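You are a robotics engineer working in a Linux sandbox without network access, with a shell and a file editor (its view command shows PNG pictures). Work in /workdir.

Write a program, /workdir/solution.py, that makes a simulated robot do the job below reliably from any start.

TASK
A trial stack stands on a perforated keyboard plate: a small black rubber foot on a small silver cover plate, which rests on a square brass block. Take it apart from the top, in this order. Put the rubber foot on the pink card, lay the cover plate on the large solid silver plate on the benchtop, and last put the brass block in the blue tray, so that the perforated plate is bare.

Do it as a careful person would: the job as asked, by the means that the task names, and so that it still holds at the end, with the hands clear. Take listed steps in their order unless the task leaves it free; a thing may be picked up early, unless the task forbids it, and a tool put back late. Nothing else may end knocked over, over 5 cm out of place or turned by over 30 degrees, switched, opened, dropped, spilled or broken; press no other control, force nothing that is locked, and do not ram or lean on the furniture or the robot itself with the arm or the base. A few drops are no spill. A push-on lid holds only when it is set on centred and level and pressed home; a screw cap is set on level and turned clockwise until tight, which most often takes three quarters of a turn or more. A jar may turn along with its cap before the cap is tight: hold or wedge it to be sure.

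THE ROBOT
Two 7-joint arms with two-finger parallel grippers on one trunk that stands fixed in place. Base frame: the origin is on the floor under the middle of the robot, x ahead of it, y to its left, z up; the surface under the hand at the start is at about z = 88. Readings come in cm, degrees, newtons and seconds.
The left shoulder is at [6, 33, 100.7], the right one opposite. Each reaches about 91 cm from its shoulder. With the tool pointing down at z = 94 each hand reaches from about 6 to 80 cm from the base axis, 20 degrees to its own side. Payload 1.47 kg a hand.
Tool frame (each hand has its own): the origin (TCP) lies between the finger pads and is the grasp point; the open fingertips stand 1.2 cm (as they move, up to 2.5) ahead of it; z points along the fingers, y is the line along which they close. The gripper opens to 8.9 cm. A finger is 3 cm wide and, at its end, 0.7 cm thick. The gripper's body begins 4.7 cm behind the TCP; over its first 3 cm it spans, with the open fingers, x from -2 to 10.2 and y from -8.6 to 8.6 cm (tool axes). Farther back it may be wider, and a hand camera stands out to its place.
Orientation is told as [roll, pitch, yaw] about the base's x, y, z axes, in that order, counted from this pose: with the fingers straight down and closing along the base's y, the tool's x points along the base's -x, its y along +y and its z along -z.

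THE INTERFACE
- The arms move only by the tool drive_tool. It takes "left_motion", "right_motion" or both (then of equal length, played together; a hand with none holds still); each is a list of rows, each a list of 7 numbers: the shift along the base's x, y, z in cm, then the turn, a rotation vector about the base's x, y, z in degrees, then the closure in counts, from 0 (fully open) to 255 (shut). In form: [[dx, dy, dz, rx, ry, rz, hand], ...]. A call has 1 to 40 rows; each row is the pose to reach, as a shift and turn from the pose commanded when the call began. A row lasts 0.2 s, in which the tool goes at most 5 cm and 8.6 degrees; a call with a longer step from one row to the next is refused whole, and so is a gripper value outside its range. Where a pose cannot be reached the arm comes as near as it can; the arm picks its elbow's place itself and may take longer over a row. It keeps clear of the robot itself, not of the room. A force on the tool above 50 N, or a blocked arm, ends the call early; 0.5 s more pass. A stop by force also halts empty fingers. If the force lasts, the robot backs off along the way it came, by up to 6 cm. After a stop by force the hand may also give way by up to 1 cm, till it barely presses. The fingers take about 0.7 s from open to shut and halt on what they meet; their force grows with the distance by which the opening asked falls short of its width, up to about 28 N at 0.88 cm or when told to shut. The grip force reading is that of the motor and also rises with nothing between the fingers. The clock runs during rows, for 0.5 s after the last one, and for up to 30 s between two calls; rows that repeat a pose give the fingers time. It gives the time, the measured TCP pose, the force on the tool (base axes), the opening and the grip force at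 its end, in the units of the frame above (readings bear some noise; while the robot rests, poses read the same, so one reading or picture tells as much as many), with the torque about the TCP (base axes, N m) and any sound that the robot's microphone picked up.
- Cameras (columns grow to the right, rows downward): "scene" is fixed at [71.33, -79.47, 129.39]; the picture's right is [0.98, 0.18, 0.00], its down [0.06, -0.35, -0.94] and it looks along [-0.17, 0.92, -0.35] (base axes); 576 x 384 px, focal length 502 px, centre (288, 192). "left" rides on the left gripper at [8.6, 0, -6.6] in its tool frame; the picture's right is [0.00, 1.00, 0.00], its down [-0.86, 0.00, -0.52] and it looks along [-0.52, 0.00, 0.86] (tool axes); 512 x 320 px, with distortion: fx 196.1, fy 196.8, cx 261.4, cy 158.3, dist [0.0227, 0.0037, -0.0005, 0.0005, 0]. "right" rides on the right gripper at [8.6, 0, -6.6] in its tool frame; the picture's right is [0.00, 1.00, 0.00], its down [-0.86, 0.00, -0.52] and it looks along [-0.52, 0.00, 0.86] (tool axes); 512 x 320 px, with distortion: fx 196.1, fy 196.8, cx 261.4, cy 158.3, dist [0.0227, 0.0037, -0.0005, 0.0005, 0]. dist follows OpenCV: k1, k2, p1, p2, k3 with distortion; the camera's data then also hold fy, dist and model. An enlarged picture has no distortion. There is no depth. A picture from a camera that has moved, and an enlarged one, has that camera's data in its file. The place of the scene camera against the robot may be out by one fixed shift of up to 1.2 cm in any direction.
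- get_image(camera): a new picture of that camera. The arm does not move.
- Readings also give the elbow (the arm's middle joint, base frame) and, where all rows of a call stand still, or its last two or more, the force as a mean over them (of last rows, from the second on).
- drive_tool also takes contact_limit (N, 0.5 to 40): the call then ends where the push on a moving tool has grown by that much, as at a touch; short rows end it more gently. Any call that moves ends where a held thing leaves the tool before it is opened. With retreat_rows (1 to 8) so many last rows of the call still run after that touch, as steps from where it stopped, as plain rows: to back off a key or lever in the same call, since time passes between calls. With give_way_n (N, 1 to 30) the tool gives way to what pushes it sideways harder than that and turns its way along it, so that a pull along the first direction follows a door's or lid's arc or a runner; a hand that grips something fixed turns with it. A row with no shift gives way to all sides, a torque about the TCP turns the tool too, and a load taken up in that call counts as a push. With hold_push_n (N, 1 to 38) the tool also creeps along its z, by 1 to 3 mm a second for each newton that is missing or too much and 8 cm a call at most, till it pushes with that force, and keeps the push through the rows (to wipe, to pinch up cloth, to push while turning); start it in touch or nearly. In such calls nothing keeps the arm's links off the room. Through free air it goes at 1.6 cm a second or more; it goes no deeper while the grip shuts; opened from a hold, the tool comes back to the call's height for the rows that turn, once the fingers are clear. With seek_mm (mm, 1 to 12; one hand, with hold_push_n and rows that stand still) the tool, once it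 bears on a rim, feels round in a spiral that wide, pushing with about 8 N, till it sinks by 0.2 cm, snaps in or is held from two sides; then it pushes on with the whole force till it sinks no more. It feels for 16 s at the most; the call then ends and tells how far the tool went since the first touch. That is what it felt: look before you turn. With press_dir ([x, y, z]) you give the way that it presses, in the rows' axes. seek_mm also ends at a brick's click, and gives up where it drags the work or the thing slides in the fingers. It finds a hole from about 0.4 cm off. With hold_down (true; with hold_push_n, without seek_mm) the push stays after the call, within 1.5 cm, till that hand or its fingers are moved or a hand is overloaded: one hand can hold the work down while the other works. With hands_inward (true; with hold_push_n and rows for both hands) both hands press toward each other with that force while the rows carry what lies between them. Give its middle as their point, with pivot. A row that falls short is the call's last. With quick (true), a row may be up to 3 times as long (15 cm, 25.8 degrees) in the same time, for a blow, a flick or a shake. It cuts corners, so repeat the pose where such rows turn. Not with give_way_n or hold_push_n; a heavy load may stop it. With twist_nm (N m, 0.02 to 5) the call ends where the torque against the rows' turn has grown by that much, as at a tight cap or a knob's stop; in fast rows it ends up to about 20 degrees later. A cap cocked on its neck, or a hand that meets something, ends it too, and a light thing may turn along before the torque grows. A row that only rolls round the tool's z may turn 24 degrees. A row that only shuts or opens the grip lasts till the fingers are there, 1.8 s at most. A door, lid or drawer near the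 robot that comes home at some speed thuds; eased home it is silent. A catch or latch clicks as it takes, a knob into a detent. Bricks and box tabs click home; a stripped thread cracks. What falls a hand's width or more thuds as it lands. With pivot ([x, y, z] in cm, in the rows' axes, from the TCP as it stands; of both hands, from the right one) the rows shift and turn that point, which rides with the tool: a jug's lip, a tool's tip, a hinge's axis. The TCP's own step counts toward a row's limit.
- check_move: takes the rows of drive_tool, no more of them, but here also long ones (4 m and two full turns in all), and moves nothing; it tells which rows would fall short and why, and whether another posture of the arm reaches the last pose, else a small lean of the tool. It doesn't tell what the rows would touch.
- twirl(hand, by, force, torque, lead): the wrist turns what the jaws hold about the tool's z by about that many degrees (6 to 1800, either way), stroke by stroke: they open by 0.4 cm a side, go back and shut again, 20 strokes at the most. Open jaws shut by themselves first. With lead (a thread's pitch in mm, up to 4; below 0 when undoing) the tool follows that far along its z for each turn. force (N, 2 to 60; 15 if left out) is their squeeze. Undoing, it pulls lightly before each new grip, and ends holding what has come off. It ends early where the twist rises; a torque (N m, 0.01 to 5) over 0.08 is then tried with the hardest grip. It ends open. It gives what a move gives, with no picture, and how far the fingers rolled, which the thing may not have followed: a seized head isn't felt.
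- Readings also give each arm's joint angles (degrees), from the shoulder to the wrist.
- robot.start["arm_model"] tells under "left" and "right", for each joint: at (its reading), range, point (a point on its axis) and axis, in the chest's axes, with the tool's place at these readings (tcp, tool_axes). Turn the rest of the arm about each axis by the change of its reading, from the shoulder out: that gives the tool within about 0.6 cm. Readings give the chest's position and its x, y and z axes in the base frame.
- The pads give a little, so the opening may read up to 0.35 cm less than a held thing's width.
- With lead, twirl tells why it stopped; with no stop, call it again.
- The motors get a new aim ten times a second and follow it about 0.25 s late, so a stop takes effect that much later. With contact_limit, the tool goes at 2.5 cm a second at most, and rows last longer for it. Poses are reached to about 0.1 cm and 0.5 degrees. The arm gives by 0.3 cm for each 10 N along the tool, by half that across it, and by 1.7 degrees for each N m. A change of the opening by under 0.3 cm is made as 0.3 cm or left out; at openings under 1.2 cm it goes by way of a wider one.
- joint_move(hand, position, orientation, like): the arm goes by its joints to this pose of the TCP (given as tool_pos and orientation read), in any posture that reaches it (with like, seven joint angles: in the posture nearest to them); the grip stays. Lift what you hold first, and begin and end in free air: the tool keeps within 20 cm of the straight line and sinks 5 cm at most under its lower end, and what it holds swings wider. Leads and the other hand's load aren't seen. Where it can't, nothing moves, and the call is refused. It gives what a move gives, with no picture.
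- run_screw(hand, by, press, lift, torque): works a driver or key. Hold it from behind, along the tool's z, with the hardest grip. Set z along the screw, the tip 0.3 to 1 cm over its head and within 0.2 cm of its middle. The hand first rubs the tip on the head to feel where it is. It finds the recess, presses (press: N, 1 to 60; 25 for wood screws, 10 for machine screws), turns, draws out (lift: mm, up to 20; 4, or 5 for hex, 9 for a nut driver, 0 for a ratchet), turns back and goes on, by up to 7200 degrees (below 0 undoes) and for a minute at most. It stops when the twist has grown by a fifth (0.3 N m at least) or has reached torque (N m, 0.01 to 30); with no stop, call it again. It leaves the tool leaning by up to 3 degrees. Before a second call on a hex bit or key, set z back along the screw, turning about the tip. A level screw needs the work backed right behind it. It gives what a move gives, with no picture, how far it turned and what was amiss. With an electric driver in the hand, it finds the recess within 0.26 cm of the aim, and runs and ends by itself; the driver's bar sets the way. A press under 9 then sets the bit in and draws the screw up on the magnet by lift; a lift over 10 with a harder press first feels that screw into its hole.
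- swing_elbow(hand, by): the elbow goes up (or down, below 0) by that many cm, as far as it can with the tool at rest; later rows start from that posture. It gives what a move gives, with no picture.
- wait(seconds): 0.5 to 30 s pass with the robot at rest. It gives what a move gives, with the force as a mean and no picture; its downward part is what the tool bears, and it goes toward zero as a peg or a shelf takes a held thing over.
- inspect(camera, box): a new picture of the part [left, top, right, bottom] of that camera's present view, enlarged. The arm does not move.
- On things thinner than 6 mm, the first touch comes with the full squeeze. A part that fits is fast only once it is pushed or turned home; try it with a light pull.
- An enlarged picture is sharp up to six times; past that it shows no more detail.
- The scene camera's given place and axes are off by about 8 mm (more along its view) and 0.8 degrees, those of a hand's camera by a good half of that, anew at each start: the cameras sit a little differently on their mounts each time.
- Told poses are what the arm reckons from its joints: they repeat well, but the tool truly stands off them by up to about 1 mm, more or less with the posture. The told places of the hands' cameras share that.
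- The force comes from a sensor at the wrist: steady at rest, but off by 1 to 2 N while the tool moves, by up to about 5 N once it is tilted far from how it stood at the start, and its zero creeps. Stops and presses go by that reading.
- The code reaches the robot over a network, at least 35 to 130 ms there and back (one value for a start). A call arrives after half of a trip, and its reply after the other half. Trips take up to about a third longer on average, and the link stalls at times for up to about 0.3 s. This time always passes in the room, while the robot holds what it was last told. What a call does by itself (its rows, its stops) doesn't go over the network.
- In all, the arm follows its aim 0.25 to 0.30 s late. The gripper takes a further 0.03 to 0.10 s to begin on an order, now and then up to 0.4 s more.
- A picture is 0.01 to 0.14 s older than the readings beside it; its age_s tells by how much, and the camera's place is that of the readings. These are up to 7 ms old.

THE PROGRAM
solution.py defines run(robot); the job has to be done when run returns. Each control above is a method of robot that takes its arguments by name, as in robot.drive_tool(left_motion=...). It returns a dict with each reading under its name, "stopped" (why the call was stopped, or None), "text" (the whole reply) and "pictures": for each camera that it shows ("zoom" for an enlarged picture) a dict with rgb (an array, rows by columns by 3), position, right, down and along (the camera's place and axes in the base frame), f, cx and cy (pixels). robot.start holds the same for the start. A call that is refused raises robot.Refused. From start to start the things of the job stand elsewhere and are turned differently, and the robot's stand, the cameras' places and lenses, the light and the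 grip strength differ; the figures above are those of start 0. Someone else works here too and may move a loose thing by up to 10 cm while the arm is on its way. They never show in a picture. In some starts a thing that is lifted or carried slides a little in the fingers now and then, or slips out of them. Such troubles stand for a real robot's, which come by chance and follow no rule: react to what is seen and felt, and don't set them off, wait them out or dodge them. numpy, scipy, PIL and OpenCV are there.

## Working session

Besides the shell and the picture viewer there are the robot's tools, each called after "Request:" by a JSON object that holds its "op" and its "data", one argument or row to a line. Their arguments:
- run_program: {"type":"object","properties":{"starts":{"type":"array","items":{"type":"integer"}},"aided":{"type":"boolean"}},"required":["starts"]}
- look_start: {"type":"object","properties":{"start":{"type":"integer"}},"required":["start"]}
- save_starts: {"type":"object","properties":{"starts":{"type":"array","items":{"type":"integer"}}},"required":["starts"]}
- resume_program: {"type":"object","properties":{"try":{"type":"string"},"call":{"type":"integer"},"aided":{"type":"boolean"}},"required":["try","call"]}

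Start 0 reads:
t: 0.0
left_tool_pos: [41.61, 20.32, 110.04]
left_orientation: [0.0, 0.0, 0.0]
left_force: [0.0, 0.0, 0.0]
left_wrist_torque: [0.0, 0.0, 0.0]
left_finger_gap: 8.88
left_gripper_force: 0.1
left_joint angles: [87.1, -34.2, -48.2, 112.9, -24.8, 91.3, -136.3]
left_elbow: [9.2, 46.82, 126.87]
right_tool_pos: [35.52, -16.43, 110.82]
right_orientation: [0.0, 0.0, 0.0]
right_force: [0.0, 0.0, 0.0]
right_wrist_torque: [0.0, 0.0, 0.0]
right_finger_gap: 8.88
right_gripper_force: 0.2
right_joint angles: [56.6, -28.5, -19.9, 118.6, -9.3, 88.5, -140.8]
right_elbow: [2.19, -42.0, 128.81]
chest position: [0.01, 0.01, 100.7]
chest axes: [[1.0, -0.0002, 0.0], [0.0002, 1.0, 0.0], [0.0, 0.0, 1.0]]
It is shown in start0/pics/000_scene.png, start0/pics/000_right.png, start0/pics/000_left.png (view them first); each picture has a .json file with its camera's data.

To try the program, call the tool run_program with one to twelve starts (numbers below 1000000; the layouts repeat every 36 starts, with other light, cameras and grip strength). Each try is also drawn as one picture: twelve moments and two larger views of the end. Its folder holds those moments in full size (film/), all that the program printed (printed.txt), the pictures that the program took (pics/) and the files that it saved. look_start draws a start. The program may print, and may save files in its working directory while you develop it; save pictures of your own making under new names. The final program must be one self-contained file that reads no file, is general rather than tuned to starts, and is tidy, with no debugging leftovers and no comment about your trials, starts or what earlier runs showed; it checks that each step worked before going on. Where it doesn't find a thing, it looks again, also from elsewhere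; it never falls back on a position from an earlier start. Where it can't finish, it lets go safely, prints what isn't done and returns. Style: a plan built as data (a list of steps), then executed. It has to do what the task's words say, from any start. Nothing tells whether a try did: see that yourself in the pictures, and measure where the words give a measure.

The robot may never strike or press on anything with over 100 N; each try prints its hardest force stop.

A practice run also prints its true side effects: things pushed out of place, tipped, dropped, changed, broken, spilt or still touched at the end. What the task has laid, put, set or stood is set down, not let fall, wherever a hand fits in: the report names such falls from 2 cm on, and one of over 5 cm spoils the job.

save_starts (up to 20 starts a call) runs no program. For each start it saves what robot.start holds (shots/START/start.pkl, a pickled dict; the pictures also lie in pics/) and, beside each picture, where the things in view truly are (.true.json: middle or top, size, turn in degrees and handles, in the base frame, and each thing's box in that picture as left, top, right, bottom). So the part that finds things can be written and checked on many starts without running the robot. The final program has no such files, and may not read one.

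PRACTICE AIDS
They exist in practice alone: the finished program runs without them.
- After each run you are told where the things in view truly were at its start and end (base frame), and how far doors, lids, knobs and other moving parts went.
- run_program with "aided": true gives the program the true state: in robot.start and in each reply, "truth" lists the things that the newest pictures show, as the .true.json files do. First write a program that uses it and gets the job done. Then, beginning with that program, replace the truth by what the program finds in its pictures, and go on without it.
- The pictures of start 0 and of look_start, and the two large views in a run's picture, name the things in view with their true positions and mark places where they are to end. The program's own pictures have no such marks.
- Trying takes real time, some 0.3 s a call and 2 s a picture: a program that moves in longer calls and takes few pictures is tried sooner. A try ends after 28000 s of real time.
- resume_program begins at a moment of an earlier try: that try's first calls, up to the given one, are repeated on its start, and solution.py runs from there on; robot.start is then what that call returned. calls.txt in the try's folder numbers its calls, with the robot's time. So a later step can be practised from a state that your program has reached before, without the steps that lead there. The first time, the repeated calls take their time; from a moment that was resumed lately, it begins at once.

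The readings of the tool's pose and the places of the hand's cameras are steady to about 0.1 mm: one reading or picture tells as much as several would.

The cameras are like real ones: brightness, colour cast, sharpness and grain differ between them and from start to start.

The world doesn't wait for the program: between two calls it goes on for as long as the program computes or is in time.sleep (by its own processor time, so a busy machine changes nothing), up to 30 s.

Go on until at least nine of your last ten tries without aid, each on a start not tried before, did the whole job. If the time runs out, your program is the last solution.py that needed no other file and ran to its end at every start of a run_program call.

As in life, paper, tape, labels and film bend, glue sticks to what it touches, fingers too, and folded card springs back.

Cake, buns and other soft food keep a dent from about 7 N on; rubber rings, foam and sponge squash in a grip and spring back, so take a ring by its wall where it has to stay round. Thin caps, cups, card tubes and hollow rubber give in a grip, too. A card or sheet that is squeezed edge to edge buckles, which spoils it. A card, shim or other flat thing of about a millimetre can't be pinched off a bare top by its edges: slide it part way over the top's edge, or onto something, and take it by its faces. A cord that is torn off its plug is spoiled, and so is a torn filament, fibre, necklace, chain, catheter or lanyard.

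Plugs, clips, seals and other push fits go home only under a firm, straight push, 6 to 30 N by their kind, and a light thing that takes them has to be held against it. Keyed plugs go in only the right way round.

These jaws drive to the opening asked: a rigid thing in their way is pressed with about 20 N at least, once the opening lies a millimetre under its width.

```bash
cd /workdir; ls -laR . | head -50; cat start0/pics/*.json; nproc; free -g; python3 -V; pip list 2>/dev/null
```

```text
.:
total 16
drwxr-xr-x  4 agent agent 4096 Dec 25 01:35 .
drwxr-xr-x 22 root  root  4096 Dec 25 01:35 ..
drwxr-xr-x  2 agent agent 4096 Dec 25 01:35 pics
drwxr-xr-x  3 agent agent 4096 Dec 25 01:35 start0

./pics:
total 8
drwxr-xr-x 2 agent agent 4096 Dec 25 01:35 .
drwxr-xr-x 4 agent agent 4096 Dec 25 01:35 ..

./start0:
total 12
drwxr-xr-x 3 agent agent 4096 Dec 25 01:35 .
drwxr-xr-x 4 agent agent 4096 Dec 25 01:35 ..
drwxr-xr-x 2 agent agent 4096 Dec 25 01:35 pics

./start0/pics:
total 852
drwxr-xr-x 2 agent agent   4096 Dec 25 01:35 .
drwxr-xr-x 3 agent agent   4096 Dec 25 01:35 ..
-rw-r--r-- 1 agent agent    271 Jan  1  1970 000_left.json
-rw-r--r-- 1 agent agent 268485 Jan  1  1970 000_left.png
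-rw-r--r-- 1 agent agent    272 Jan  1  1970 000_right.json
-rw-r--r-- 1 agent agent 232510 Jan  1  1970 000_right.png
-rw-r--r-- 1 agent agent    195 Jan  1  1970 000_scene.json
-rw-r--r-- 1 agent agent 345571 Jan  1  1970 000_scene.png
{"position": [32.96, 20.36, 116.74], "right": [0.0018, 1.0, 0.0008], "down": [0.8556, -0.002, 0.5176], "along": [0.5176, -0.0002, -0.8556], "f": 196.1, "cx": 261.4, "cy": 158.3, "fy": 196.8, "dist": [0.0227, 0.0037, -0.0005, 0.0005, 0], "model": "radial", "age_s": 0.048}{"position": [26.91, -16.5, 117.46], "right": [0.0013, 1.0, 0.0005], "down": [0.8562, -0.0014, 0.5168], "along": [0.5168, -0.0002, -0.8562], "f": 196.1, "cx": 261.4, "cy": 158.3, "fy": 196.8, "dist": [0.0227, 0.0037, -0.0005, 0.0005, 0], "model": "radial", "age_s": 0.046}{"position": [71.33, -79.47, 129.39], "right": [0.983, 0.1834, 0.0], "down": [0.0645, -0.3457, -0.9361], "along": [-0.1717, 0.9202, -0.3517], "f": 502.5, "cx": 288.0, "cy": 192.0, "age_s": 0.054}2
               total        used        free      shared  buff/cache   available
Mem:               3           0           3           0           0           3
Swap:              0           0           0
Python 3.13.15
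```

View /workdir/start0/pics/000_scene.png

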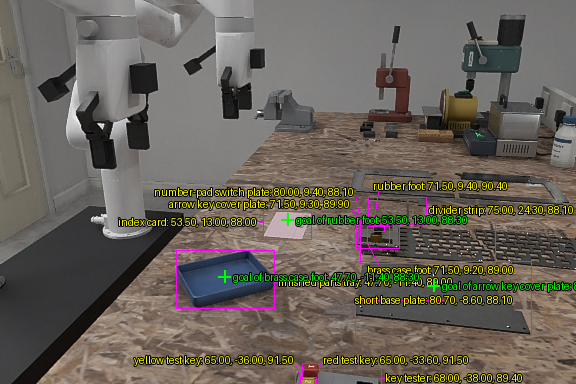

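View /workdir/start0/pics/000_right.png

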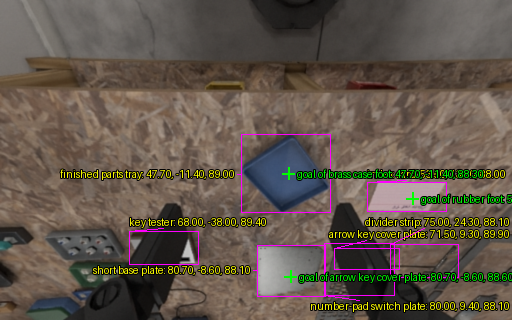

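View /workdir/start0/pics/000_left.png

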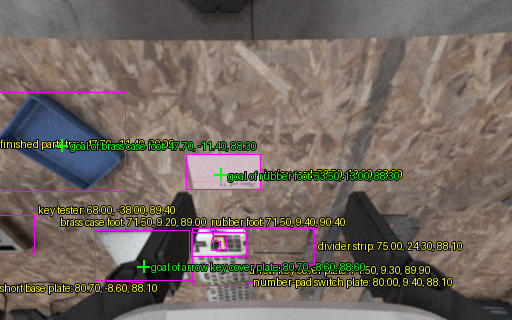

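Request:
{"op": "save_starts", "data": {
  "starts": [0,1,2,3,4,5,6,7,8,9,10,11,12,13,14,15,16,17,18,19]
}}

```text
shots/0: start.pkl, pics/000_scene.true.json, pics/000_right.true.json, pics/000_left.true.json
shots/1: start.pkl, pics/000_scene.true.json, pics/000_right.true.json, pics/000_left.true.json
shots/2: start.pkl, pics/000_scene.true.json, pics/000_right.true.json, pics/000_left.true.json
shots/3: start.pkl, pics/000_scene.true.json, pics/000_right.true.json, pics/000_left.true.json
shots/4: start.pkl, pics/000_scene.true.json, pics/000_right.true.json, pics/000_left.true.json
shots/5: start.pkl, pics/000_scene.true.json, pics/000_right.true.json, pics/000_left.true.json
shots/6: start.pkl, pics/000_scene.true.json, pics/000_right.true.json, pics/000_left.true.json
shots/7: start.pkl, pics/000_scene.true.json, pics/000_right.true.json, pics/000_left.true.json
shots/8: start.pkl, pics/000_scene.true.json, pics/000_right.true.json, pics/000_left.true.json
shots/9: start.pkl, pics/000_scene.true.json, pics/000_right.true.json, pics/000_left.true.json
shots/10: start.pkl, pics/000_scene.true.json, pics/000_right.true.json, pics/000_left.true.json
shots/11: start.pkl, pics/000_scene.true.json, pics/000_right.true.json, pics/000_left.true.json
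shots/12: start.pkl, pics/000_scene.true.json, pics/000_right.true.json, pics/000_left.true.json
shots/13: start.pkl, pics/000_scene.true.json, pics/000_right.true.json, pics/000_left.true.json
shots/14: start.pkl, pics/000_scene.true.json, pics/000_right.true.json, pics/000_left.true.json
shots/15: start.pkl, pics/000_scene.true.json, pics/000_right.true.json, pics/000_left.true.json
shots/16: start.pkl, pics/000_scene.true.json, pics/000_right.true.json, pics/000_left.true.json
shots/17: start.pkl, pics/000_scene.true.json, pics/000_right.true.json, pics/000_left.true.json
shots/18: start.pkl, pics/000_scene.true.json, pics/000_right.true.json, pics/000_left.true.json
shots/19: start.pkl, pics/000_scene.true.json, pics/000_right.true.json, pics/000_left.true.json
```

Request:
{"op": "save_starts", "data": {
  "starts": [20,21,22,23,24,25,26,27,28,29,30,31,32,33,34,35]
}}

```text
shots/20: start.pkl, pics/000_scene.true.json, pics/000_right.true.json, pics/000_left.true.json
shots/21: start.pkl, pics/000_scene.true.json, pics/000_right.true.json, pics/000_left.true.json
shots/22: start.pkl, pics/000_scene.true.json, pics/000_right.true.json, pics/000_left.true.json
shots/23: start.pkl, pics/000_scene.true.json, pics/000_right.true.json, pics/000_left.true.json
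shots/24: start.pkl, pics/000_scene.true.json, pics/000_right.true.json, pics/000_left.true.json
shots/25: start.pkl, pics/000_scene.true.json, pics/000_right.true.json, pics/000_left.true.json
shots/26: start.pkl, pics/000_scene.true.json, pics/000_right.true.json, pics/000_left.true.json
shots/27: start.pkl, pics/000_scene.true.json, pics/000_right.true.json, pics/000_left.true.json
shots/28: start.pkl, pics/000_scene.true.json, pics/000_right.true.json, pics/000_left.true.json
shots/29: start.pkl, pics/000_scene.true.json, pics/000_right.true.json, pics/000_left.true.json
shots/30: start.pkl, pics/000_scene.true.json, pics/000_right.true.json, pics/000_left.true.json
shots/31: start.pkl, pics/000_scene.true.json, pics/000_right.true.json, pics/000_left.true.json
shots/32: start.pkl, pics/000_scene.true.json, pics/000_right.true.json, pics/000_left.true.json
shots/33: start.pkl, pics/000_scene.true.json, pics/000_right.true.json, pics/000_left.true.json
shots/34: start.pkl, pics/000_scene.true.json, pics/000_right.true.json, pics/000_left.true.json
shots/35: start.pkl, pics/000_scene.true.json, pics/000_right.true.json, pics/000_left.true.json
```

```bash
cd /workdir; ls shots/0 shots/0/pics; cat shots/0/pics/*.true.json; python3 -c "
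import pickle
d=pickle.load(open('shots/0/start.pkl','rb'))
for k,v in d.items():
    if k=='pictures':
        for c,p in v.items(): print(c,{a:(b.shape if hasattr(b,'shape') and b.ndim>1 else b) for a,b in p.items()})
    else: print(k,repr(v))
import cv2,scipy,numpy;print(cv2.__version__,scipy.__version__,numpy.__version__)
"
```

```text
shots/0:
pics
start.pkl

shots/0/pics:
000_left.json
000_left.png
000_left.true.json
000_right.json
000_right.png
000_right.true.json
000_scene.json
000_scene.png
000_scene.true.json
{"time_s": 0.0, "things": [{"name": "rubber foot", "centre": [71.5, 9.4, 90.4], "size": [2.0, 2.0, 0.8], "yaw": -90.0, "tilt": 16, "foot_top_z": [89.7, 91.0], "box": [211, 241, 220, 250]}, {"name": "index card", "centre": [53.5, 13.0, 88.0], "size": [12.7, 7.6, 0.0], "yaw": -90.0, "tilt": 0, "foot_top_z": [88.0, 88.0], "box": [186, 154, 260, 189]}, {"name": "arrow key cover plate", "centre": [71.5, 9.3, 89.9], "size": [13.5, 7.4, 0.3], "yaw": -90.0, "tilt": 0, "foot_top_z": [89.7, 90.0], "box": [191, 232, 246, 256]}, {"name": "short base plate", "centre": [80.7, -8.6, 88.1], "size": [16.7, 23.4, 0.3], "yaw": -91.0, "tilt": 0, "foot_top_z": [88.0, 88.3], "box": [95, 230, 189, 280]}, {"name": "brass case foot", "centre": [71.5, 9.2, 89.0], "size": [4.0, 4.0, 1.4], "yaw": -90.0, "tilt": 0, "foot_top_z": [88.3, 89.7], "box": [213, 235, 226, 249]}, {"name": "finished parts tray", "top": [47.7, -11.4, 88.3], "size": [12.0, 10.0], "yaw": -143.0}, {"name": "finished parts tray", "centre": [47.7, -11.4, 89.0], "size": [13.0, 11.0, 2.0], "yaw": -143.0, "tilt": 0, "foot_top_z": [88.0, 90.0], "box": [-3, 92, 125, 191]}, {"name": "red test key", "centre": [65.0, -33.6, 91.5], "handles": [[65.0, -33.6, 92.1]], "moves": "slides", "axis": [0.0, 0.0, -1.0], "now": -0.0,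 "shut_open": [0.0, 0.4]}, {"name": "yellow test key", "centre": [65.0, -36.0, 91.5], "handles": [[65.0, -36.0, 92.1]], "moves": "slides", "axis": [0.0, 0.0, -1.0], "now": -0.0, "shut_open": [0.0, 0.4]}, {"name": "divider strip", "centre": [75.0, 24.3, 88.1], "size": [13.6, 12.9, 0.3], "yaw": -91.0, "tilt": 0, "foot_top_z": [88.0, 88.3], "box": [253, 228, 314, 264]}, {"name": "key tester", "centre": [68.0, -38.0, 89.4], "size": [13.0, 9.6, 2.8], "yaw": -90.0, "tilt": 0, "foot_top_z": [88.0, 90.8], "box": [-9, 215, 34, 253]}, {"name": "number-pad switch plate", "centre": [80.0, 9.4, 88.1], "size": [13.7, 23.1, 0.3], "yaw": -89.0, "tilt": 0, "foot_top_z": [88.0, 88.3], "box": [192, 228, 249, 285]}]}{"time_s": 0.0, "things": [{"name": "rubber foot", "centre": [71.5, 9.4, 90.4], "size": [2.0, 2.0, 0.8], "yaw": -90.0, "tilt": 16, "foot_top_z": [89.7, 91.0]}, {"name": "index card", "centre": [53.5, 13.0, 88.0], "size": [12.7, 7.6, 0.0], "yaw": -90.0, "tilt": 0, "foot_top_z": [88.0, 88.0], "box": [367, 182, 446, 211]}, {"name": "arrow key cover plate", "centre": [71.5, 9.3, 89.9], "size": [13.5, 7.4, 0.3], "yaw": -90.0, "tilt": 0, "foot_top_z": [89.7, 90.0], "box": [334, 248, 399, 269]}, {"name": "short base plate", "centre": [80.7, -8.6, 88.1], "size": [16.7, 23.4, 0.3], "yaw": -91.0, "tilt": 0, "foot_top_z": [88.0, 88.3], "box": [257, 245, 325, 296]}, {"name": "brass case foot", "centre": [71.5, 9.2, 89.0], "size": [4.0, 4.0, 1.4], "yaw": -90.0, "tilt": 0, "foot_top_z": [88.3, 89.7]}, {"name": "finished parts tray", "top": [47.7, -11.4, 88.3], "size": [12.0, 10.0], "yaw": -143.0}, {"name": "finished parts tray", "centre": [47.7, -11.4, 89.0], "size": [13.0, 11.0, 2.0], "yaw": -143.0, "tilt": 0, "foot_top_z": [88.0, 90.0], "box": [241, 134, 330, 212]}, {"name": "red test key",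 "centre": [65.0, -33.6, 91.5], "handles": [[65.0, -33.6, 92.1]], "moves": "slides", "axis": [0.0, 0.0, -1.0], "now": -0.0, "shut_open": [0.0, 0.4]}, {"name": "yellow test key", "centre": [65.0, -36.0, 91.5], "handles": [[65.0, -36.0, 92.1]], "moves": "slides", "axis": [0.0, 0.0, -1.0], "now": -0.0, "shut_open": [0.0, 0.4]}, {"name": "divider strip", "centre": [75.0, 24.3, 88.1], "size": [13.6, 12.9, 0.3], "yaw": -91.0, "tilt": 0, "foot_top_z": [88.0, 88.3], "box": [390, 244, 458, 277]}, {"name": "key tester", "centre": [68.0, -38.0, 89.4], "size": [13.0, 9.6, 2.8], "yaw": -90.0, "tilt": 0, "foot_top_z": [88.0, 90.8], "box": [129, 231, 198, 264]}, {"name": "number-pad switch plate", "centre": [80.0, 9.4, 88.1], "size": [13.7, 23.1, 0.3], "yaw": -89.0, "tilt": 0, "foot_top_z": [88.0, 88.3], "box": [324, 243, 394, 295]}]}{"time_s": 0.0, "things": [{"name": "rubber foot", "centre": [71.5, 9.4, 90.4], "size": [2.0, 2.0, 0.8], "yaw": -90.0, "tilt": 16, "foot_top_z": [89.7, 91.0], "box": [373, 225, 384, 231]}, {"name": "index card", "centre": [53.5, 13.0, 88.0], "size": [12.7, 7.6, 0.0], "yaw": -90.0, "tilt": 0, "foot_top_z": [88.0, 88.0], "box": [263, 211, 311, 239]}, {"name": "arrow key cover plate", "centre": [71.5, 9.3, 89.9], "size": [13.5, 7.4, 0.3], "yaw": -90.0, "tilt": 0, "foot_top_z": [89.7, 90.0], "box": [356, 215, 399, 248]}, {"name": "short base plate", "centre": [80.7, -8.6, 88.1], "size": [16.7, 23.4, 0.3], "yaw": -91.0, "tilt": 0, "foot_top_z": [88.0, 88.3], "box": [355, 261, 531, 335]}, {"name": "brass case foot", "centre": [71.5, 9.2, 89.0], "size": [4.0, 4.0, 1.4], "yaw": -90.0, "tilt": 0, "foot_top_z": [88.3, 89.7], "box": [367, 226, 389, 243]}, {"name": "finished parts tray", "top": [47.7, -11.4, 88.3], "size": [12.0, 10.0], "yaw": -143.0}, {"name": "finished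 parts tray", "centre": [47.7, -11.4, 89.0], "size": [13.0, 11.0, 2.0], "yaw": -143.0, "tilt": 0, "foot_top_z": [88.0, 90.0], "box": [176, 250, 274, 308]}, {"name": "red test key", "centre": [65.0, -33.6, 91.5], "handles": [[65.0, -33.6, 92.1]], "moves": "slides", "axis": [0.0, 0.0, -1.0], "now": -0.0, "shut_open": [0.0, 0.4], "box": [302, 363, 319, 379]}, {"name": "yellow test key", "centre": [65.0, -36.0, 91.5], "handles": [[65.0, -36.0, 92.1]], "moves": "slides", "axis": [0.0, 0.0, -1.0], "now": -0.0, "shut_open": [0.0, 0.4], "box": [300, 377, 316, 384]}, {"name": "divider strip", "centre": [75.0, 24.3, 88.1], "size": [13.6, 12.9, 0.3], "yaw": -91.0, "tilt": 0, "foot_top_z": [88.0, 88.3], "box": [368, 197, 426, 224]}, {"name": "key tester", "centre": [68.0, -38.0, 89.4], "size": [13.0, 9.6, 2.8], "yaw": -90.0, "tilt": 0, "foot_top_z": [88.0, 90.8], "box": [295, 369, 381, 384]}, {"name": "number-pad switch plate", "centre": [80.0, 9.4, 88.1], "size": [13.7, 23.1, 0.3], "yaw": -89.0, "tilt": 0, "foot_top_z": [88.0, 88.3], "box": [360, 223, 495, 263]}]}stopped None
text 't: 0.0\nleft_tool_pos: [41.61, 20.32, 110.04]\nleft_orientation: [0.0, 0.0, 0.0]\nleft_force: [0.0, 0.0, 0.0]\nleft_wrist_torque: [0.0, 0.0, 0.0]\nleft_finger_gap: 8.88\nleft_gripper_force: 0.1\nleft_joint angles: [87.1, -34.2, -48.2, 112.9, -24.8, 91.3, -136.3]\nleft_elbow: [9.2, 46.82, 126.87]\nright_tool_pos: [35.52, -16.43, 110.82]\nright_orientation: [0.0, 0.0, 0.0]\nright_force: [0.0, 0.0, 0.0]\nright_wrist_torque: [0.0, 0.0, 0.0]\nright_finger_gap: 8.88\nright_gripper_force: 0.2\nright_joint angles: [56.6, -28.5, -19.9, 118.6, -9.3, 88.5, -140.8]\nright_elbow: [2.19, -42.0, 128.81]\nchest position: [0.01, 0.01, 100.7]\nchest axes: [[1.0, -0.0002, 0.0], [0.0002, 1.0, 0.0], [0.0, 0.0, 1.0]]'
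t 0.0
left_tool_pos [41.61, 20.32, 110.04]
left_orientation [0.0, 0.0, 0.0]
left_force [0.0, 0.0, 0.0]
left_wrist_torque [0.0, 0.0, 0.0]
left_finger_gap 8.88
left_gripper_force 0.1
left_joint angles [87.1, -34.2, -48.2, 112.9, -24.8, 91.3, -136.3]
left_elbow [9.2, 46.82, 126.87]
right_tool_pos [35.52, -16.43, 110.82]
right_orientation [0.0, 0.0, 0.0]
right_force [0.0, 0.0, 0.0]
right_wrist_torque [0.0, 0.0, 0.0]
right_finger_gap 8.88
right_gripper_force 0.2
right_joint angles [56.6, -28.5, -19.9, 118.6, -9.3, 88.5, -140.8]
right_elbow [2.19, -42.0, 128.81]
chest position [0.01, 0.01, 100.7]
chest axes [[1.0, -0.0002, 0.0], [0.0002, 1.0, 0.0], [0.0, 0.0, 1.0]]
scene {'position': array([ 71.33, -79.47, 129.39]), 'right': array([0.983 , 0.1834, 0.    ]), 'down': array([ 0.0645, -0.3457, -0.9361]), 'along': array([-0.1717,  0.9202, -0.3517]), 'f': 502.5, 'cx': 288.0, 'cy': 192.0, 'age_s': 0.054, 'rgb': (384, 576, 3)}
right {'position': array([ 26.91, -16.5 , 117.46]), 'right': array([1.3e-03, 1.0e+00, 5.0e-04]), 'down': array([ 0.8562, -0.0014,  0.5168]), 'along': array([ 5.168e-01, -2.000e-04, -8.562e-01]), 'f': 196.1, 'cx': 261.4, 'cy': 158.3, 'fy': 196.8, 'dist': array([ 0.0227,  0.0037, -0.0005,  0.0005,  0.    ]), 'model': 'radial', 'age_s': 0.046, 'rgb': (320, 512, 3)}
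left {'position': array([ 32.96,  20.36, 116.74]), 'right': array([1.8e-03, 1.0e+00, 8.0e-04]), 'down': array([ 0.8556, -0.002 ,  0.5176]), 'along': array([ 5.176e-01, -2.000e-04, -8.556e-01]), 'f': 196.1, 'cx': 261.4, 'cy': 158.3, 'fy': 196.8, 'dist': array([ 0.0227,  0.0037, -0.0005,  0.0005,  0.    ]), 'model': 'radial', 'age_s': 0.048, 'rgb': (320, 512, 3)}
arm_model {'left': {'at': [87.12, -34.24, -48.23, 112.92, -24.83, 91.35, -136.28], 'range': [[-175.0, 175.0], [-116.0, 118.0], [-175.0, 175.0], [-3.0, 181.0], [-175.0, 175.0], [-95.0, 178.0], [-175.0, 175.0]], 'point': [[6.0, 33.0, 0.0], [6.0, 33.0, 0.0], [5.17, 49.47, 24.22], [9.23, 46.77, 26.19], [36.1, 25.57, 34.02], [36.1, 25.57, 34.02], [41.6, 20.32, 24.32]], 'axis': [[0.0, 0.0, -1.0], [0.9987, 0.0502, 0.0], [0.0283, -0.562, -0.8267], [0.6344, 0.6492, -0.4196], [-0.7225, 0.6909, -0.0233], [0.6911, 0.7227, 0.0001], [0.0, -0.0002, 1.0]], 'slides': [False, False, False, False, False, False, False], 'tcp': [41.6, 20.33, 9.34], 'tool_axes': [[-1.0, 0.0, 0.0], [0.0, 1.0, 0.0002], [0.0, 0.0002, -1.0]]}, 'right': {'at': [56.6, -28.48, -19.87, 118.6, -9.32, 88.48, -140.79], 'range': [[-175.0, 175.0], [-116.0, 118.0], [-175.0, 175.0], [-3.0, 181.0], [-175.0, 175.0], [-95.0, 178.0], [-175.0, 175.0]], 'point': [[6.0, -33.0, 0.0], [6.0, -33.0, 0.0], [-1.69, -44.66, 25.75], [2.19, -42.02, 28.11], [29.66, -21.21, 34.83], [29.66, -21.21, 34.83], [35.55, -16.41, 25.12]], 'axis': [[0.0, 0.0, 1.0], [-0.8349, 0.5505, 0.0], [-0.2625, -0.3981, 0.879], [-0.6207, 0.7671, 0.1621], [0.7743, 0.6322, -0.027], [-0.6325, 0.7746, 0.0002], [-0.0005, -0.0002, -1.0]], 'slides': [False, False, False, False, False, False, False], 'tcp': [35.54, -16.41, 10.14], 'tool_axes': [[-1.0, -0.0003, 0.0005], [-0.0003, 1.0, -0.0002], [-0.0005, -0.0002, -1.0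]]}}
4.12.0 1.16.1 2.3.5
```

```bash
cd /workdir; cat > tab.py <<'E'
import json,pickle,glob
for s in range(36):
    T={}
    for c in ['scene','left','right']:
        for t in json.load(open(f'shots/{s}/pics/000_{c}.true.json'))['things']:
            if 'size' in t and 'centre' in t: T[t['name']]=t
    d=pickle.load(open(f'shots/{s}/start.pkl','rb'))
    print('==',s,'L',d['left_tool_pos'],d['left_orientation'],'R',d['right_tool_pos'],d['right_orientation'],'scene',d['pictures']['scene']['position'],d['pictures']['scene']['f'],d['chest position'])
    for n,t in T.items(): print('    ',n,t['centre'],t['size'],t['yaw'],t['tilt'],t['foot_top_z'])
E
python3 tab.py | head -150
```

```text
== 0 L [41.61, 20.32, 110.04] [0.0, 0.0, 0.0] R [35.52, -16.43, 110.82] [0.0, 0.0, 0.0] scene [ 71.33 -79.47 129.39] 502.5 [0.01, 0.01, 100.7]
     rubber foot [71.5, 9.4, 90.4] [2.0, 2.0, 0.8] -90.0 16 [89.7, 91.0]
     index card [53.5, 13.0, 88.0] [12.7, 7.6, 0.0] -90.0 0 [88.0, 88.0]
     arrow key cover plate [71.5, 9.3, 89.9] [13.5, 7.4, 0.3] -90.0 0 [89.7, 90.0]
     short base plate [80.7, -8.6, 88.1] [16.7, 23.4, 0.3] -91.0 0 [88.0, 88.3]
     brass case foot [71.5, 9.2, 89.0] [4.0, 4.0, 1.4] -90.0 0 [88.3, 89.7]
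     finished parts tray [47.7, -11.4, 89.0] [13.0, 11.0, 2.0] -143.0 0 [88.0, 90.0]
     divider strip [75.0, 24.3, 88.1] [13.6, 12.9, 0.3] -91.0 0 [88.0, 88.3]
     key tester [68.0, -38.0, 89.4] [13.0, 9.6, 2.8] -90.0 0 [88.0, 90.8]
     number-pad switch plate [80.0, 9.4, 88.1] [13.7, 23.1, 0.3] -89.0 0 [88.0, 88.3]
== 1 L [35.26, 17.05, 111.03] [0.0, 0.0, 0.0] R [34.87, -17.81, 113.43] [0.1, -0.1, 0.0] scene [ 72.11 -90.63 130.1 ] 511.0 [0.01, -0.0, 100.69]
     rubber foot [71.5, 9.4, 90.4] [2.0, 2.0, 0.8] -90.0 16 [89.7, 91.0]
     index card [53.5, 13.0, 88.0] [12.7, 7.6, 0.0] -90.0 0 [88.0, 88.0]
     arrow key cover plate [71.5, 9.3, 89.9] [13.5, 7.4, 0.3] -90.0 0 [89.7, 90.0]
     short base plate [80.7, -8.6, 88.1] [16.7, 23.4, 0.3] -91.0 0 [88.0, 88.3]
     brass case foot [71.5, 9.2, 89.0] [4.0, 4.0, 1.4] -90.0 0 [88.3, 89.7]
     finished parts tray [55.6, -35.8, 89.0] [13.0, 11.0, 2.0] 89.0 0 [88.0, 90.0]
== 2 L [34.38, 18.76, 117.99] [0.0, 0.0, 0.0] R [37.38, -11.77, 116.54] [-0.4, 0.0, -0.2] scene [ 70.25 -74.41 134.26] 488.7 [0.01, -0.0, 100.7]
     rubber foot [76.5, 14.4, 90.4] [2.0, 2.0, 0.8] -90.0 16 [89.7, 91.0]
     index card [58.5, 18.0, 88.0] [12.7, 7.6, 0.0] -90.0 0 [88.0, 88.0]
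     arrow key cover plate [76.5, 14.3, 89.9] [13.5, 7.4, 0.3] -90.0 0 [89.7, 90.0]
     short base plate [85.7, -3.6, 88.1] [16.7, 23.4, 0.3] -91.0 0 [88.0, 88.3]
     brass case foot [76.5, 14.2, 89.0] [4.0, 4.0, 1.4] -90.0 0 [88.3, 89.7]
     finished parts tray [49.8, -3.5, 89.0] [13.0, 11.0, 2.0] -18.0 0 [88.0, 90.0]
== 3 L [36.63, 13.93, 117.48] [0.0, 0.0, 0.0] R [35.75, -15.94, 108.87] [0.0, -0.1, 0.1] scene [105.14  49.08 129.43] 527.5 [-0.01, 0.02, 100.71]
     rubber foot [61.5, 9.4, 90.4] [2.0, 2.0, 0.8] -90.0 16 [89.7, 91.0]
     index card [43.5, 13.0, 88.0] [12.7, 7.6, 0.0] -90.0 0 [88.0, 88.0]
     arrow key cover plate [61.5, 9.3, 89.9] [13.5, 7.4, 0.3] -90.0 0 [89.7, 90.0]
     short base plate [70.7, -8.6, 88.1] [16.7, 23.4, 0.3] -91.0 0 [88.0, 88.3]
     brass case foot [61.5, 9.2, 89.0] [4.0, 4.0, 1.4] -90.0 0 [88.3, 89.7]
     finished parts tray [34.6, -27.4, 89.0] [13.0, 11.0, 2.0] 23.0 0 [88.0, 90.0]
     key tester [58.0, -38.0, 89.4] [13.0, 9.6, 2.8] -90.0 0 [88.0, 90.8]
     number-pad switch plate [70.0, 9.4, 88.1] [13.7, 23.1, 0.3] -89.0 0 [88.0, 88.3]
     divider strip [65.0, 24.3, 88.1] [13.6, 12.9, 0.3] -91.0 0 [88.0, 88.3]
     red-stem key switch [54.7, -51.5, 89.2] [1.6, 1.6, 1.5] -66.0 0 [88.4, 89.9]
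== 4 L [36.88, 13.18, 110.1] [0.0, 0.0, 0.0] R [35.87, -15.7, 119.29] [0.0, 0.0, 0.0] scene [129.35  29.67 136.23] 527.5 [0.0, -0.0, 100.7]
     rubber foot [71.5, 4.4, 90.4] [2.0, 2.0, 0.8] -90.0 16 [89.7, 91.0]
     index card [53.5, 8.0, 88.0] [12.7, 7.6, 0.0] -90.0 0 [88.0, 88.0]
     arrow key cover plate [71.5, 4.3, 89.9] [13.5, 7.4, 0.3] -90.0 0 [89.7, 90.0]
     short base plate [80.7, -13.6, 88.1] [16.7, 23.4, 0.3] -91.0 0 [88.0, 88.3]
     brass case foot [71.5, 4.2, 89.0] [4.0, 4.0, 1.4] -90.0 0 [88.3, 89.7]
     finished parts tray [56.8, -6.0, 89.0] [13.0, 11.0, 2.0] 163.0 0 [88.0, 90.0]
== 5 L [38.26, 8.42, 115.8] [0.0, 0.0, 0.0] R [31.28, -23.63, 114.84] [0.0, -0.1, 0.0] scene [132.65  18.39 117.42] 527.5 [-0.01, -0.01, 100.7]
     rubber foot [71.5, -0.6, 90.4] [2.0, 2.0, 0.8] -90.0 16 [89.7, 91.0]
     index card [53.5, 3.0, 88.0] [12.7, 7.6, 0.0] -90.0 0 [88.0, 88.0]
     arrow key cover plate [71.5, -0.7, 89.9] [13.5, 7.4, 0.3] -90.0 0 [89.7, 90.0]
     short base plate [80.7, -18.6, 88.1] [16.7, 23.4, 0.3] -91.0 0 [88.0, 88.3]
     brass case foot [71.5, -0.8, 89.0] [4.0, 4.0, 1.4] -90.0 0 [88.3, 89.7]
     finished parts tray [51.0, -36.6, 89.0] [13.0, 11.0, 2.0] -14.0 0 [88.0, 90.0]
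== 6 L [33.07, 62.55, 115.76] [0.0, 0.0, 0.0] R [37.23, -12.1, 117.56] [0.0, 0.0, 0.0] scene [ 65.22 112.03 130.49] 527.5 [-0.01, -0.01, 100.72]
     rubber foot [71.5, 14.4, 90.4] [2.0, 2.0, 0.8] -90.0 16 [89.7, 91.0]
     index card [53.5, 18.0, 88.0] [12.7, 7.6, 0.0] -90.0 0 [88.0, 88.0]
     arrow key cover plate [71.5, 14.3, 89.9] [13.5, 7.4, 0.3] -90.0 0 [89.7, 90.0]
     short base plate [80.7, -3.5, 88.1] [16.7, 23.4, 0.3] -91.0 0 [88.0, 88.3]
     brass case foot [71.5, 14.3, 89.0] [4.0, 4.0, 1.4] -90.0 0 [88.3, 89.7]
     finished parts tray [45.3, -17.0, 89.0] [13.0, 11.0, 2.0] 81.0 0 [88.0, 90.0]
     aluminium offcut [60.2, 71.5, 88.1] [1.4, 1.4, 0.3] -26.0 0 [88.0, 88.3]
== 7 L [35.88, 15.61, 119.11] [0.0, 0.0, 0.0] R [35.6, -16.32, 116.77] [0.0, 0.0, 0.0] scene [128.94  24.64 131.24] 527.5 [-0.01, -0.02, 100.71]
     rubber foot [66.5, 4.4, 90.4] [2.0, 2.0, 0.8] -90.0 16 [89.7, 91.0]
     index card [48.5, 8.0, 88.0] [12.7, 7.6, 0.0] -90.0 0 [88.0, 88.0]
     arrow key cover plate [66.5, 4.3, 89.9] [13.5, 7.4, 0.3] -90.0 0 [89.7, 90.0]
     short base plate [75.7, -13.6, 88.1] [16.7, 23.4, 0.3] -91.0 0 [88.0, 88.3]
     brass case foot [66.5, 4.2, 89.0] [4.0, 4.0, 1.4] -90.0 0 [88.3, 89.7]
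     finished parts tray [43.2, -8.7, 89.0] [13.0, 11.0, 2.0] 165.0 0 [88.0, 90.0]
== 8 L [36.11, 15.17, 114.79] [0.0, 0.0, -0.1] R [34.45, -18.47, 112.19] [0.3, 0.0, 0.1] scene [127.95 -99.77 144.19] 527.5 [0.02, 0.01, 100.71]
     rubber foot [71.5, 4.4, 90.4] [2.0, 2.0, 0.8] -90.0 16 [89.7, 91.0]
     index card [53.5, 8.0, 88.0] [12.7, 7.6, 0.0] -90.0 0 [88.0, 88.0]
     arrow key cover plate [71.5, 4.3, 89.9] [13.5, 7.4, 0.3] -90.0 0 [89.7, 90.0]
     short base plate [80.7, -13.6, 88.1] [16.7, 23.4, 0.3] -91.0 0 [88.0, 88.3]
     brass case foot [71.5, 4.2, 89.0] [4.0, 4.0, 1.4] -90.0 0 [88.3, 89.7]
     finished parts tray [41.2, -32.5, 89.0] [13.0, 11.0, 2.0] -173.0 0 [88.0, 90.0]
== 9 L [36.86, 13.17, 109.24] [0.0, 0.0, 0.0] R [35.0, -17.53, 117.94] [0.2, 0.0, -0.2] scene [ 93.57  59.88 117.59] 527.5 [-0.01, -0.0, 100.72]
     rubber foot [61.5, 4.4, 90.4] [2.0, 2.0, 0.8] -90.0 16 [89.7, 91.0]
     index card [43.5, 8.0, 88.0] [12.7, 7.6, 0.0] -90.0 0 [88.0, 88.0]
     arrow key cover plate [61.5, 4.3, 89.9] [13.5, 7.4, 0.3] -90.0 0 [89.7, 90.0]
     short base plate [70.7, -13.6, 88.1] [16.7, 23.4, 0.3] -91.0 0 [88.0, 88.3]
     brass case foot [61.5, 4.2, 89.0] [4.0, 4.0, 1.4] -90.0 0 [88.3, 89.7]
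     finished parts tray [39.2, -23.5, 89.0] [13.0, 11.0, 2.0] -35.0 0 [88.0, 90.0]
     divider strip [65.0, 19.3, 88.1] [13.6, 12.9, 0.3] -91.0 0 [88.0, 88.3]
     number-pad switch plate [70.0, 4.4, 88.1] [13.7, 23.1, 0.3] -89.0 0 [88.0, 88.3]
     five-light frame plate [66.4, 39.0, 88.2] [19.1, 24.4, 0.3] -91.0 0 [88.0, 88.3]
     key tester [58.0, -43.0, 89.4] [13.0, 9.6, 2.8] -90.0 0 [88.0, 90.8]
== 10 L [40.74, 21.98, 118.84] [0.0, 0.0, 0.0] R [36.34, -14.6, 118.79] [0.0, 0.0, 0.0] scene [ 65.52 -78.87 121.76] 527.5 [-0.01, 0.01, 100.69]
     rubber foot [61.5, 9.4, 90.4] [2.0, 2.0, 0.8] -90.0 16 [89.7, 91.0]
     index card [43.5, 13.0, 88.0] [12.7, 7.6, 0.0] -90.0 0 [88.0, 88.0]
     arrow key cover plate [61.5, 9.3, 89.9] [13.5, 7.4, 0.3] -90.0 0 [89.7, 90.0]
     short base plate [70.7, -8.6, 88.1] [16.7, 23.4, 0.3] -91.0 0 [88.0, 88.3]
     brass case foot [61.5, 9.2, 89.0] [4.0, 4.0, 1.4] -90.0 0 [88.3, 89.7]
     finished parts tray [40.2, -4.8, 89.0] [13.0, 11.0, 2.0] 104.0 0 [88.0, 90.0]
     divider strip [65.0, 24.3, 88.1] [13.6, 12.9, 0.3] -91.0 0 [88.0, 88.3]
     key tester [58.0, -38.0, 89.4] [13.0, 9.6, 2.8] -90.0 0 [88.0, 90.8]
     number-pad switch plate [70.0, 9.4, 88.1] [13.7, 23.1, 0.3] -89.0 0 [88.0, 88.3]
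     five-light frame plate [66.4, 44.0, 88.2] [19.1, 24.4, 0.3] -91.0 0 [88.0, 88.3]
== 11 L [34.19, 19.05, 118.49] [0.0, 0.0, 0.0] R [35.81, -15.97, 109.92] [0.1, -0.1, 0.0] scene [ 14.99  80.65 128.09] 527.5 [-0.0, -0.0, 100.71]
     rubber foot [61.5, 9.4, 90.4] [2.0, 2.0, 0.8] -90.0 16 [89.7, 91.0]
     index card [43.5, 13.0, 88.0] [12.7, 7.6, 0.0] -90.0 0 [88.0, 88.0]
     arrow key cover plate [61.5, 9.3, 89.9] [13.5, 7.4, 0.3] -90.0 0 [89.7, 90.0]
     short base plate [70.7, -8.6, 88.1] [16.7, 23.4, 0.3] -91.0 0 [88.0, 88.3]
     brass case foot [61.5, 9.2, 89.0] [4.0, 4.0, 1.4] -90.0 0 [88.3, 89.7]
     finished parts tray [31.1, -3.2, 89.0] [13.0, 11.0, 2.0] -5.0 0 [88.0, 90.0]
     key tester [58.0, -38.0, 89.4] [13.0, 9.6, 2.8] -90.0 0 [88.0, 90.8]
== 12 L [36.28, 14.78, 118.4] [0.0, 0.0, 0.0] R [36.53, -14.09, 111.66] [0.0, 0.0, 0.0] scene [ 84.94 -72.68 134.75] 527.5 [0.01, -0.01, 100.71]
     rubber foot [61.5, 14.4, 90.4] [2.0, 2.0, 0.8] -90.0 16 [89.7, 91.0]
     index card [43.5, 18.0, 88.0] [12.7, 7.6, 0.0] -90.0 0 [88.0, 88.0]
     arrow key cover plate [61.5, 14.3, 89.9] [13.5, 7.4, 0.3] -90.0 0 [89.7, 90.0]
     short base plate [70.7, -3.6, 88.1] [16.7, 23.4, 0.3] -91.0 0 [88.0, 88.3]
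     brass case foot [61.5, 14.2, 89.0] [4.0, 4.0, 1.4] -90.0 0 [88.3, 89.7]
     finished parts tray [42.7, -23.6, 89.0] [13.0, 11.0, 2.0] 82.0 0 [88.0, 90.0]
     key tester [58.0, -33.0, 89.4] [13.0, 9.6, 2.8] -90.0 0 [88.0, 90.8]
     red-stem key switch [54.7, -46.5, 89.2] [1.6, 1.6, 1.5] -66.0 0 [88.4, 89.9]
     number-pad switch plate [70.0, 14.4, 88.1] [13.7, 23.1, 0.3] -89.0 0 [88.0, 88.3]
== 13 L [33.63, 20.06, 114.5] [-0.1, -0.1, 0.0] R [38.47, -7.61, 118.52] [0.0, 0.0, -0.1] scene [154.74  51.48 134.21] 527.5 [0.01, -0.0, 100.69]
     rubber foot [61.5, 14.4, 90.4] [2.0, 2.0, 0.8] -90.0 16 [89.7, 91.0]
     index card [43.5, 18.0, 88.0] [12.7, 7.6, 0.0] -90.0 0 [88.0, 88.0]
     arrow key cover plate [61.5, 14.3, 89.9] [13.5, 7.4, 0.3] -90.0 0 [89.7, 90.0]
     short base plate [70.7, -3.6, 88.1] [16.7, 23.4, 0.3] -91.0 0 [88.0, 88.3]
     brass case foot [61.5, 14.2, 89.0] [4.0, 4.0, 1.4] -90.0 0 [88.3, 89.7]
     finished parts tray [30.5, 13.1, 89.0] [13.0, 11.0, 2.0] -146.0 0 [88.0, 90.0]
     key tester [58.0, -33.0, 89.4] [13.0, 9.6, 2.8] -90.0 0 [88.0, 90.8]
     number-pad switch plate [70.0, 14.4, 88.1] [13.7, 23.1, 0.3] -89.0 0 [88.0, 88.3]
     divider strip [65.0, 29.3, 88.1] [13.6, 12.9, 0.3] -91.0 0 [88.0, 88.3]
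== 14 L [37.62, 10.73, 113.49] [-0.1, 0.0, 0.1] R [33.28, -20.66, 117.32] [0.0, 0.0, 0.0] scene [116.68  33.96 120.42] 527.5 [0.01, -0.0, 100.69]
     rubber foot [61.5, 4.4, 90.4] [2.0, 2.0, 0.8] -90.0 16 [89.7, 91.0]
     index card [43.5, 8.0, 88.0] [12.7, 7.6, 0.0] -90.0 0 [88.0, 88.0]
     arrow key cover plate [61.5, 4.3, 89.9] [13.5, 7.4, 0.3] -90.0 0 [89.7, 90.0]
     short base plate [70.7, -13.5, 88.1] [16.7, 23.4, 0.3] -91.0 0 [88.0, 88.3]
     brass case foot [61.5, 4.3, 89.0] [4.0, 4.0, 1.4] -90.0 0 [88.3, 89.7]
     finished parts tray [43.1, -27.0, 89.0] [13.0, 11.0, 2.0] 147.0 0 [88.0, 90.0]
     divider strip [65.0, 19.3, 88.1] [13.6, 12.9, 0.3] -91.0 0 [88.0, 88.3]
     number-pad switch plate [70.0, 4.4, 88.1] [13.7, 23.1, 0.3] -89.0 0 [88.0, 88.3]
     key tester [58.0, -43.0, 89.4] [13.0, 9.6, 2.8] -90.0 0 [88.0, 90.8]
== 15 L [35.78, 15.85, 113.82] [0.0, 0.0, 0.0] R [35.86, -15.68, 113.07] [0.0, 0.0, 0.0] scene [157.98  35.58 132.53] 527.5 [0.02, 0.0, 100.7]
     rubber foot [61.5, 4.4, 90.4] [2.0, 2.0, 0.8] -90.0 16 [89.7, 91.0]
     index card [43.5, 8.0, 88.0] [12.7, 7.6, 0.0] -90.0 0 [88.0, 88.0]
     arrow key cover plate [61.5, 4.3, 89.9] [13.5, 7.4, 0.3] -90.0 0 [89.7, 90.0]
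     short base plate [70.7, -13.6, 88.1] [16.7, 23.4, 0.3] -91.0 0 [88.0, 88.3]
     brass case foot [61.5, 4.2, 89.0] [4.0, 4.0, 1.4] -90.0 0 [88.3, 89.7]
     finished parts tray [30.5, 1.0, 89.0] [13.0, 11.0, 2.0] 39.0 0 [88.0, 90.0]
     divider strip [65.0, 19.3, 88.1] [13.6, 12.9, 0.3] -91.0 0 [88.0, 88.3]
     key tester [58.0, -43.0, 89.4] [13.0, 9.6, 2.8] -90.0 0 [88.0, 90.8]
     number-pad switch plate [70.0, 4.4, 88.1] [13.7, 23.1, 0.3] -89.0 0 [88.0, 88.3]
== 16 L [36.91, 58.51, 112.49] [0.0, 0.0, 0.0] R [34.33, -18.84, 117.97] [0.1, -0.1, -0.1] scene [ 93.26  98.96 127.61] 509.4 [-0.0, -0.01, 100.69]
     rubber foot [66.5, 4.4, 90.4] [2.0, 2.0, 0.8] -90.0 16 [89.7, 91.0]
     index card [48.5, 8.0, 88.0] [12.7, 7.6, 0.0] -90.0 0 [88.0, 88.0]
     arrow key cover plate [66.5, 4.3, 89.9] [13.5, 7.4, 0.3] -90.0 0 [89.7, 90.0]
     short base plate [75.7, -13.6, 88.1] [16.7, 23.4, 0.3] -91.0 0 [88.0, 88.3]
     brass case foot [66.5, 4.2, 89.0] [4.0, 4.0, 1.4] -90.0 0 [88.3, 89.7]
     aluminium offcut [54.8, 81.2, 88.1] [1.4, 1.4, 0.3] -12.0 0 [88.0, 88.3]
     finished parts tray [46.7, -20.6, 89.0] [13.0, 11.0, 2.0] 71.0 0 [88.0, 90.0]
     steel case foot [61.5, 85.5, 88.7] [4.0, 4.0, 1.5] -84.0 0 [88.0, 89.5]Traceback (most recent call last):
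  File "/workdir/tab.py", line 9, in <module>
    for n,t in T.items(): print('    ',n,t['centre'],t['size'],t['yaw'],t['tilt'],t['foot_top_z'])
                          ~~~~~^^^^^^^^^^^^^^^^^^^^^^^^^^^^^^^^^^^^^^^^^^^^^^^^^^^^^^^^^^^^^^^^^^^
BrokenPipeError: [Errno 32] Broken pipe
```

```bash
cd /workdir; mkdir -p v; python3 -c "
import cv2,numpy as np
for k in range(3):
    ims=[cv2.imread(f'shots/{s}/pics/000_scene.png') for s in range(k*12,k*12+12)]
    cv2.imwrite(f'v/scene{k}.png',np.vstack([np.hstack(ims[i*3:i*3+3]) for i in range(4)]))
im=cv2.imread('shots/0/pics/000_scene.png')
cv2.imwrite('v/a.png',cv2.resize(im[150:350,240:576],None,fx=4,fy=4,interpolation=cv2.INTER_CUBIC))
"
```

```text
(no output)
```

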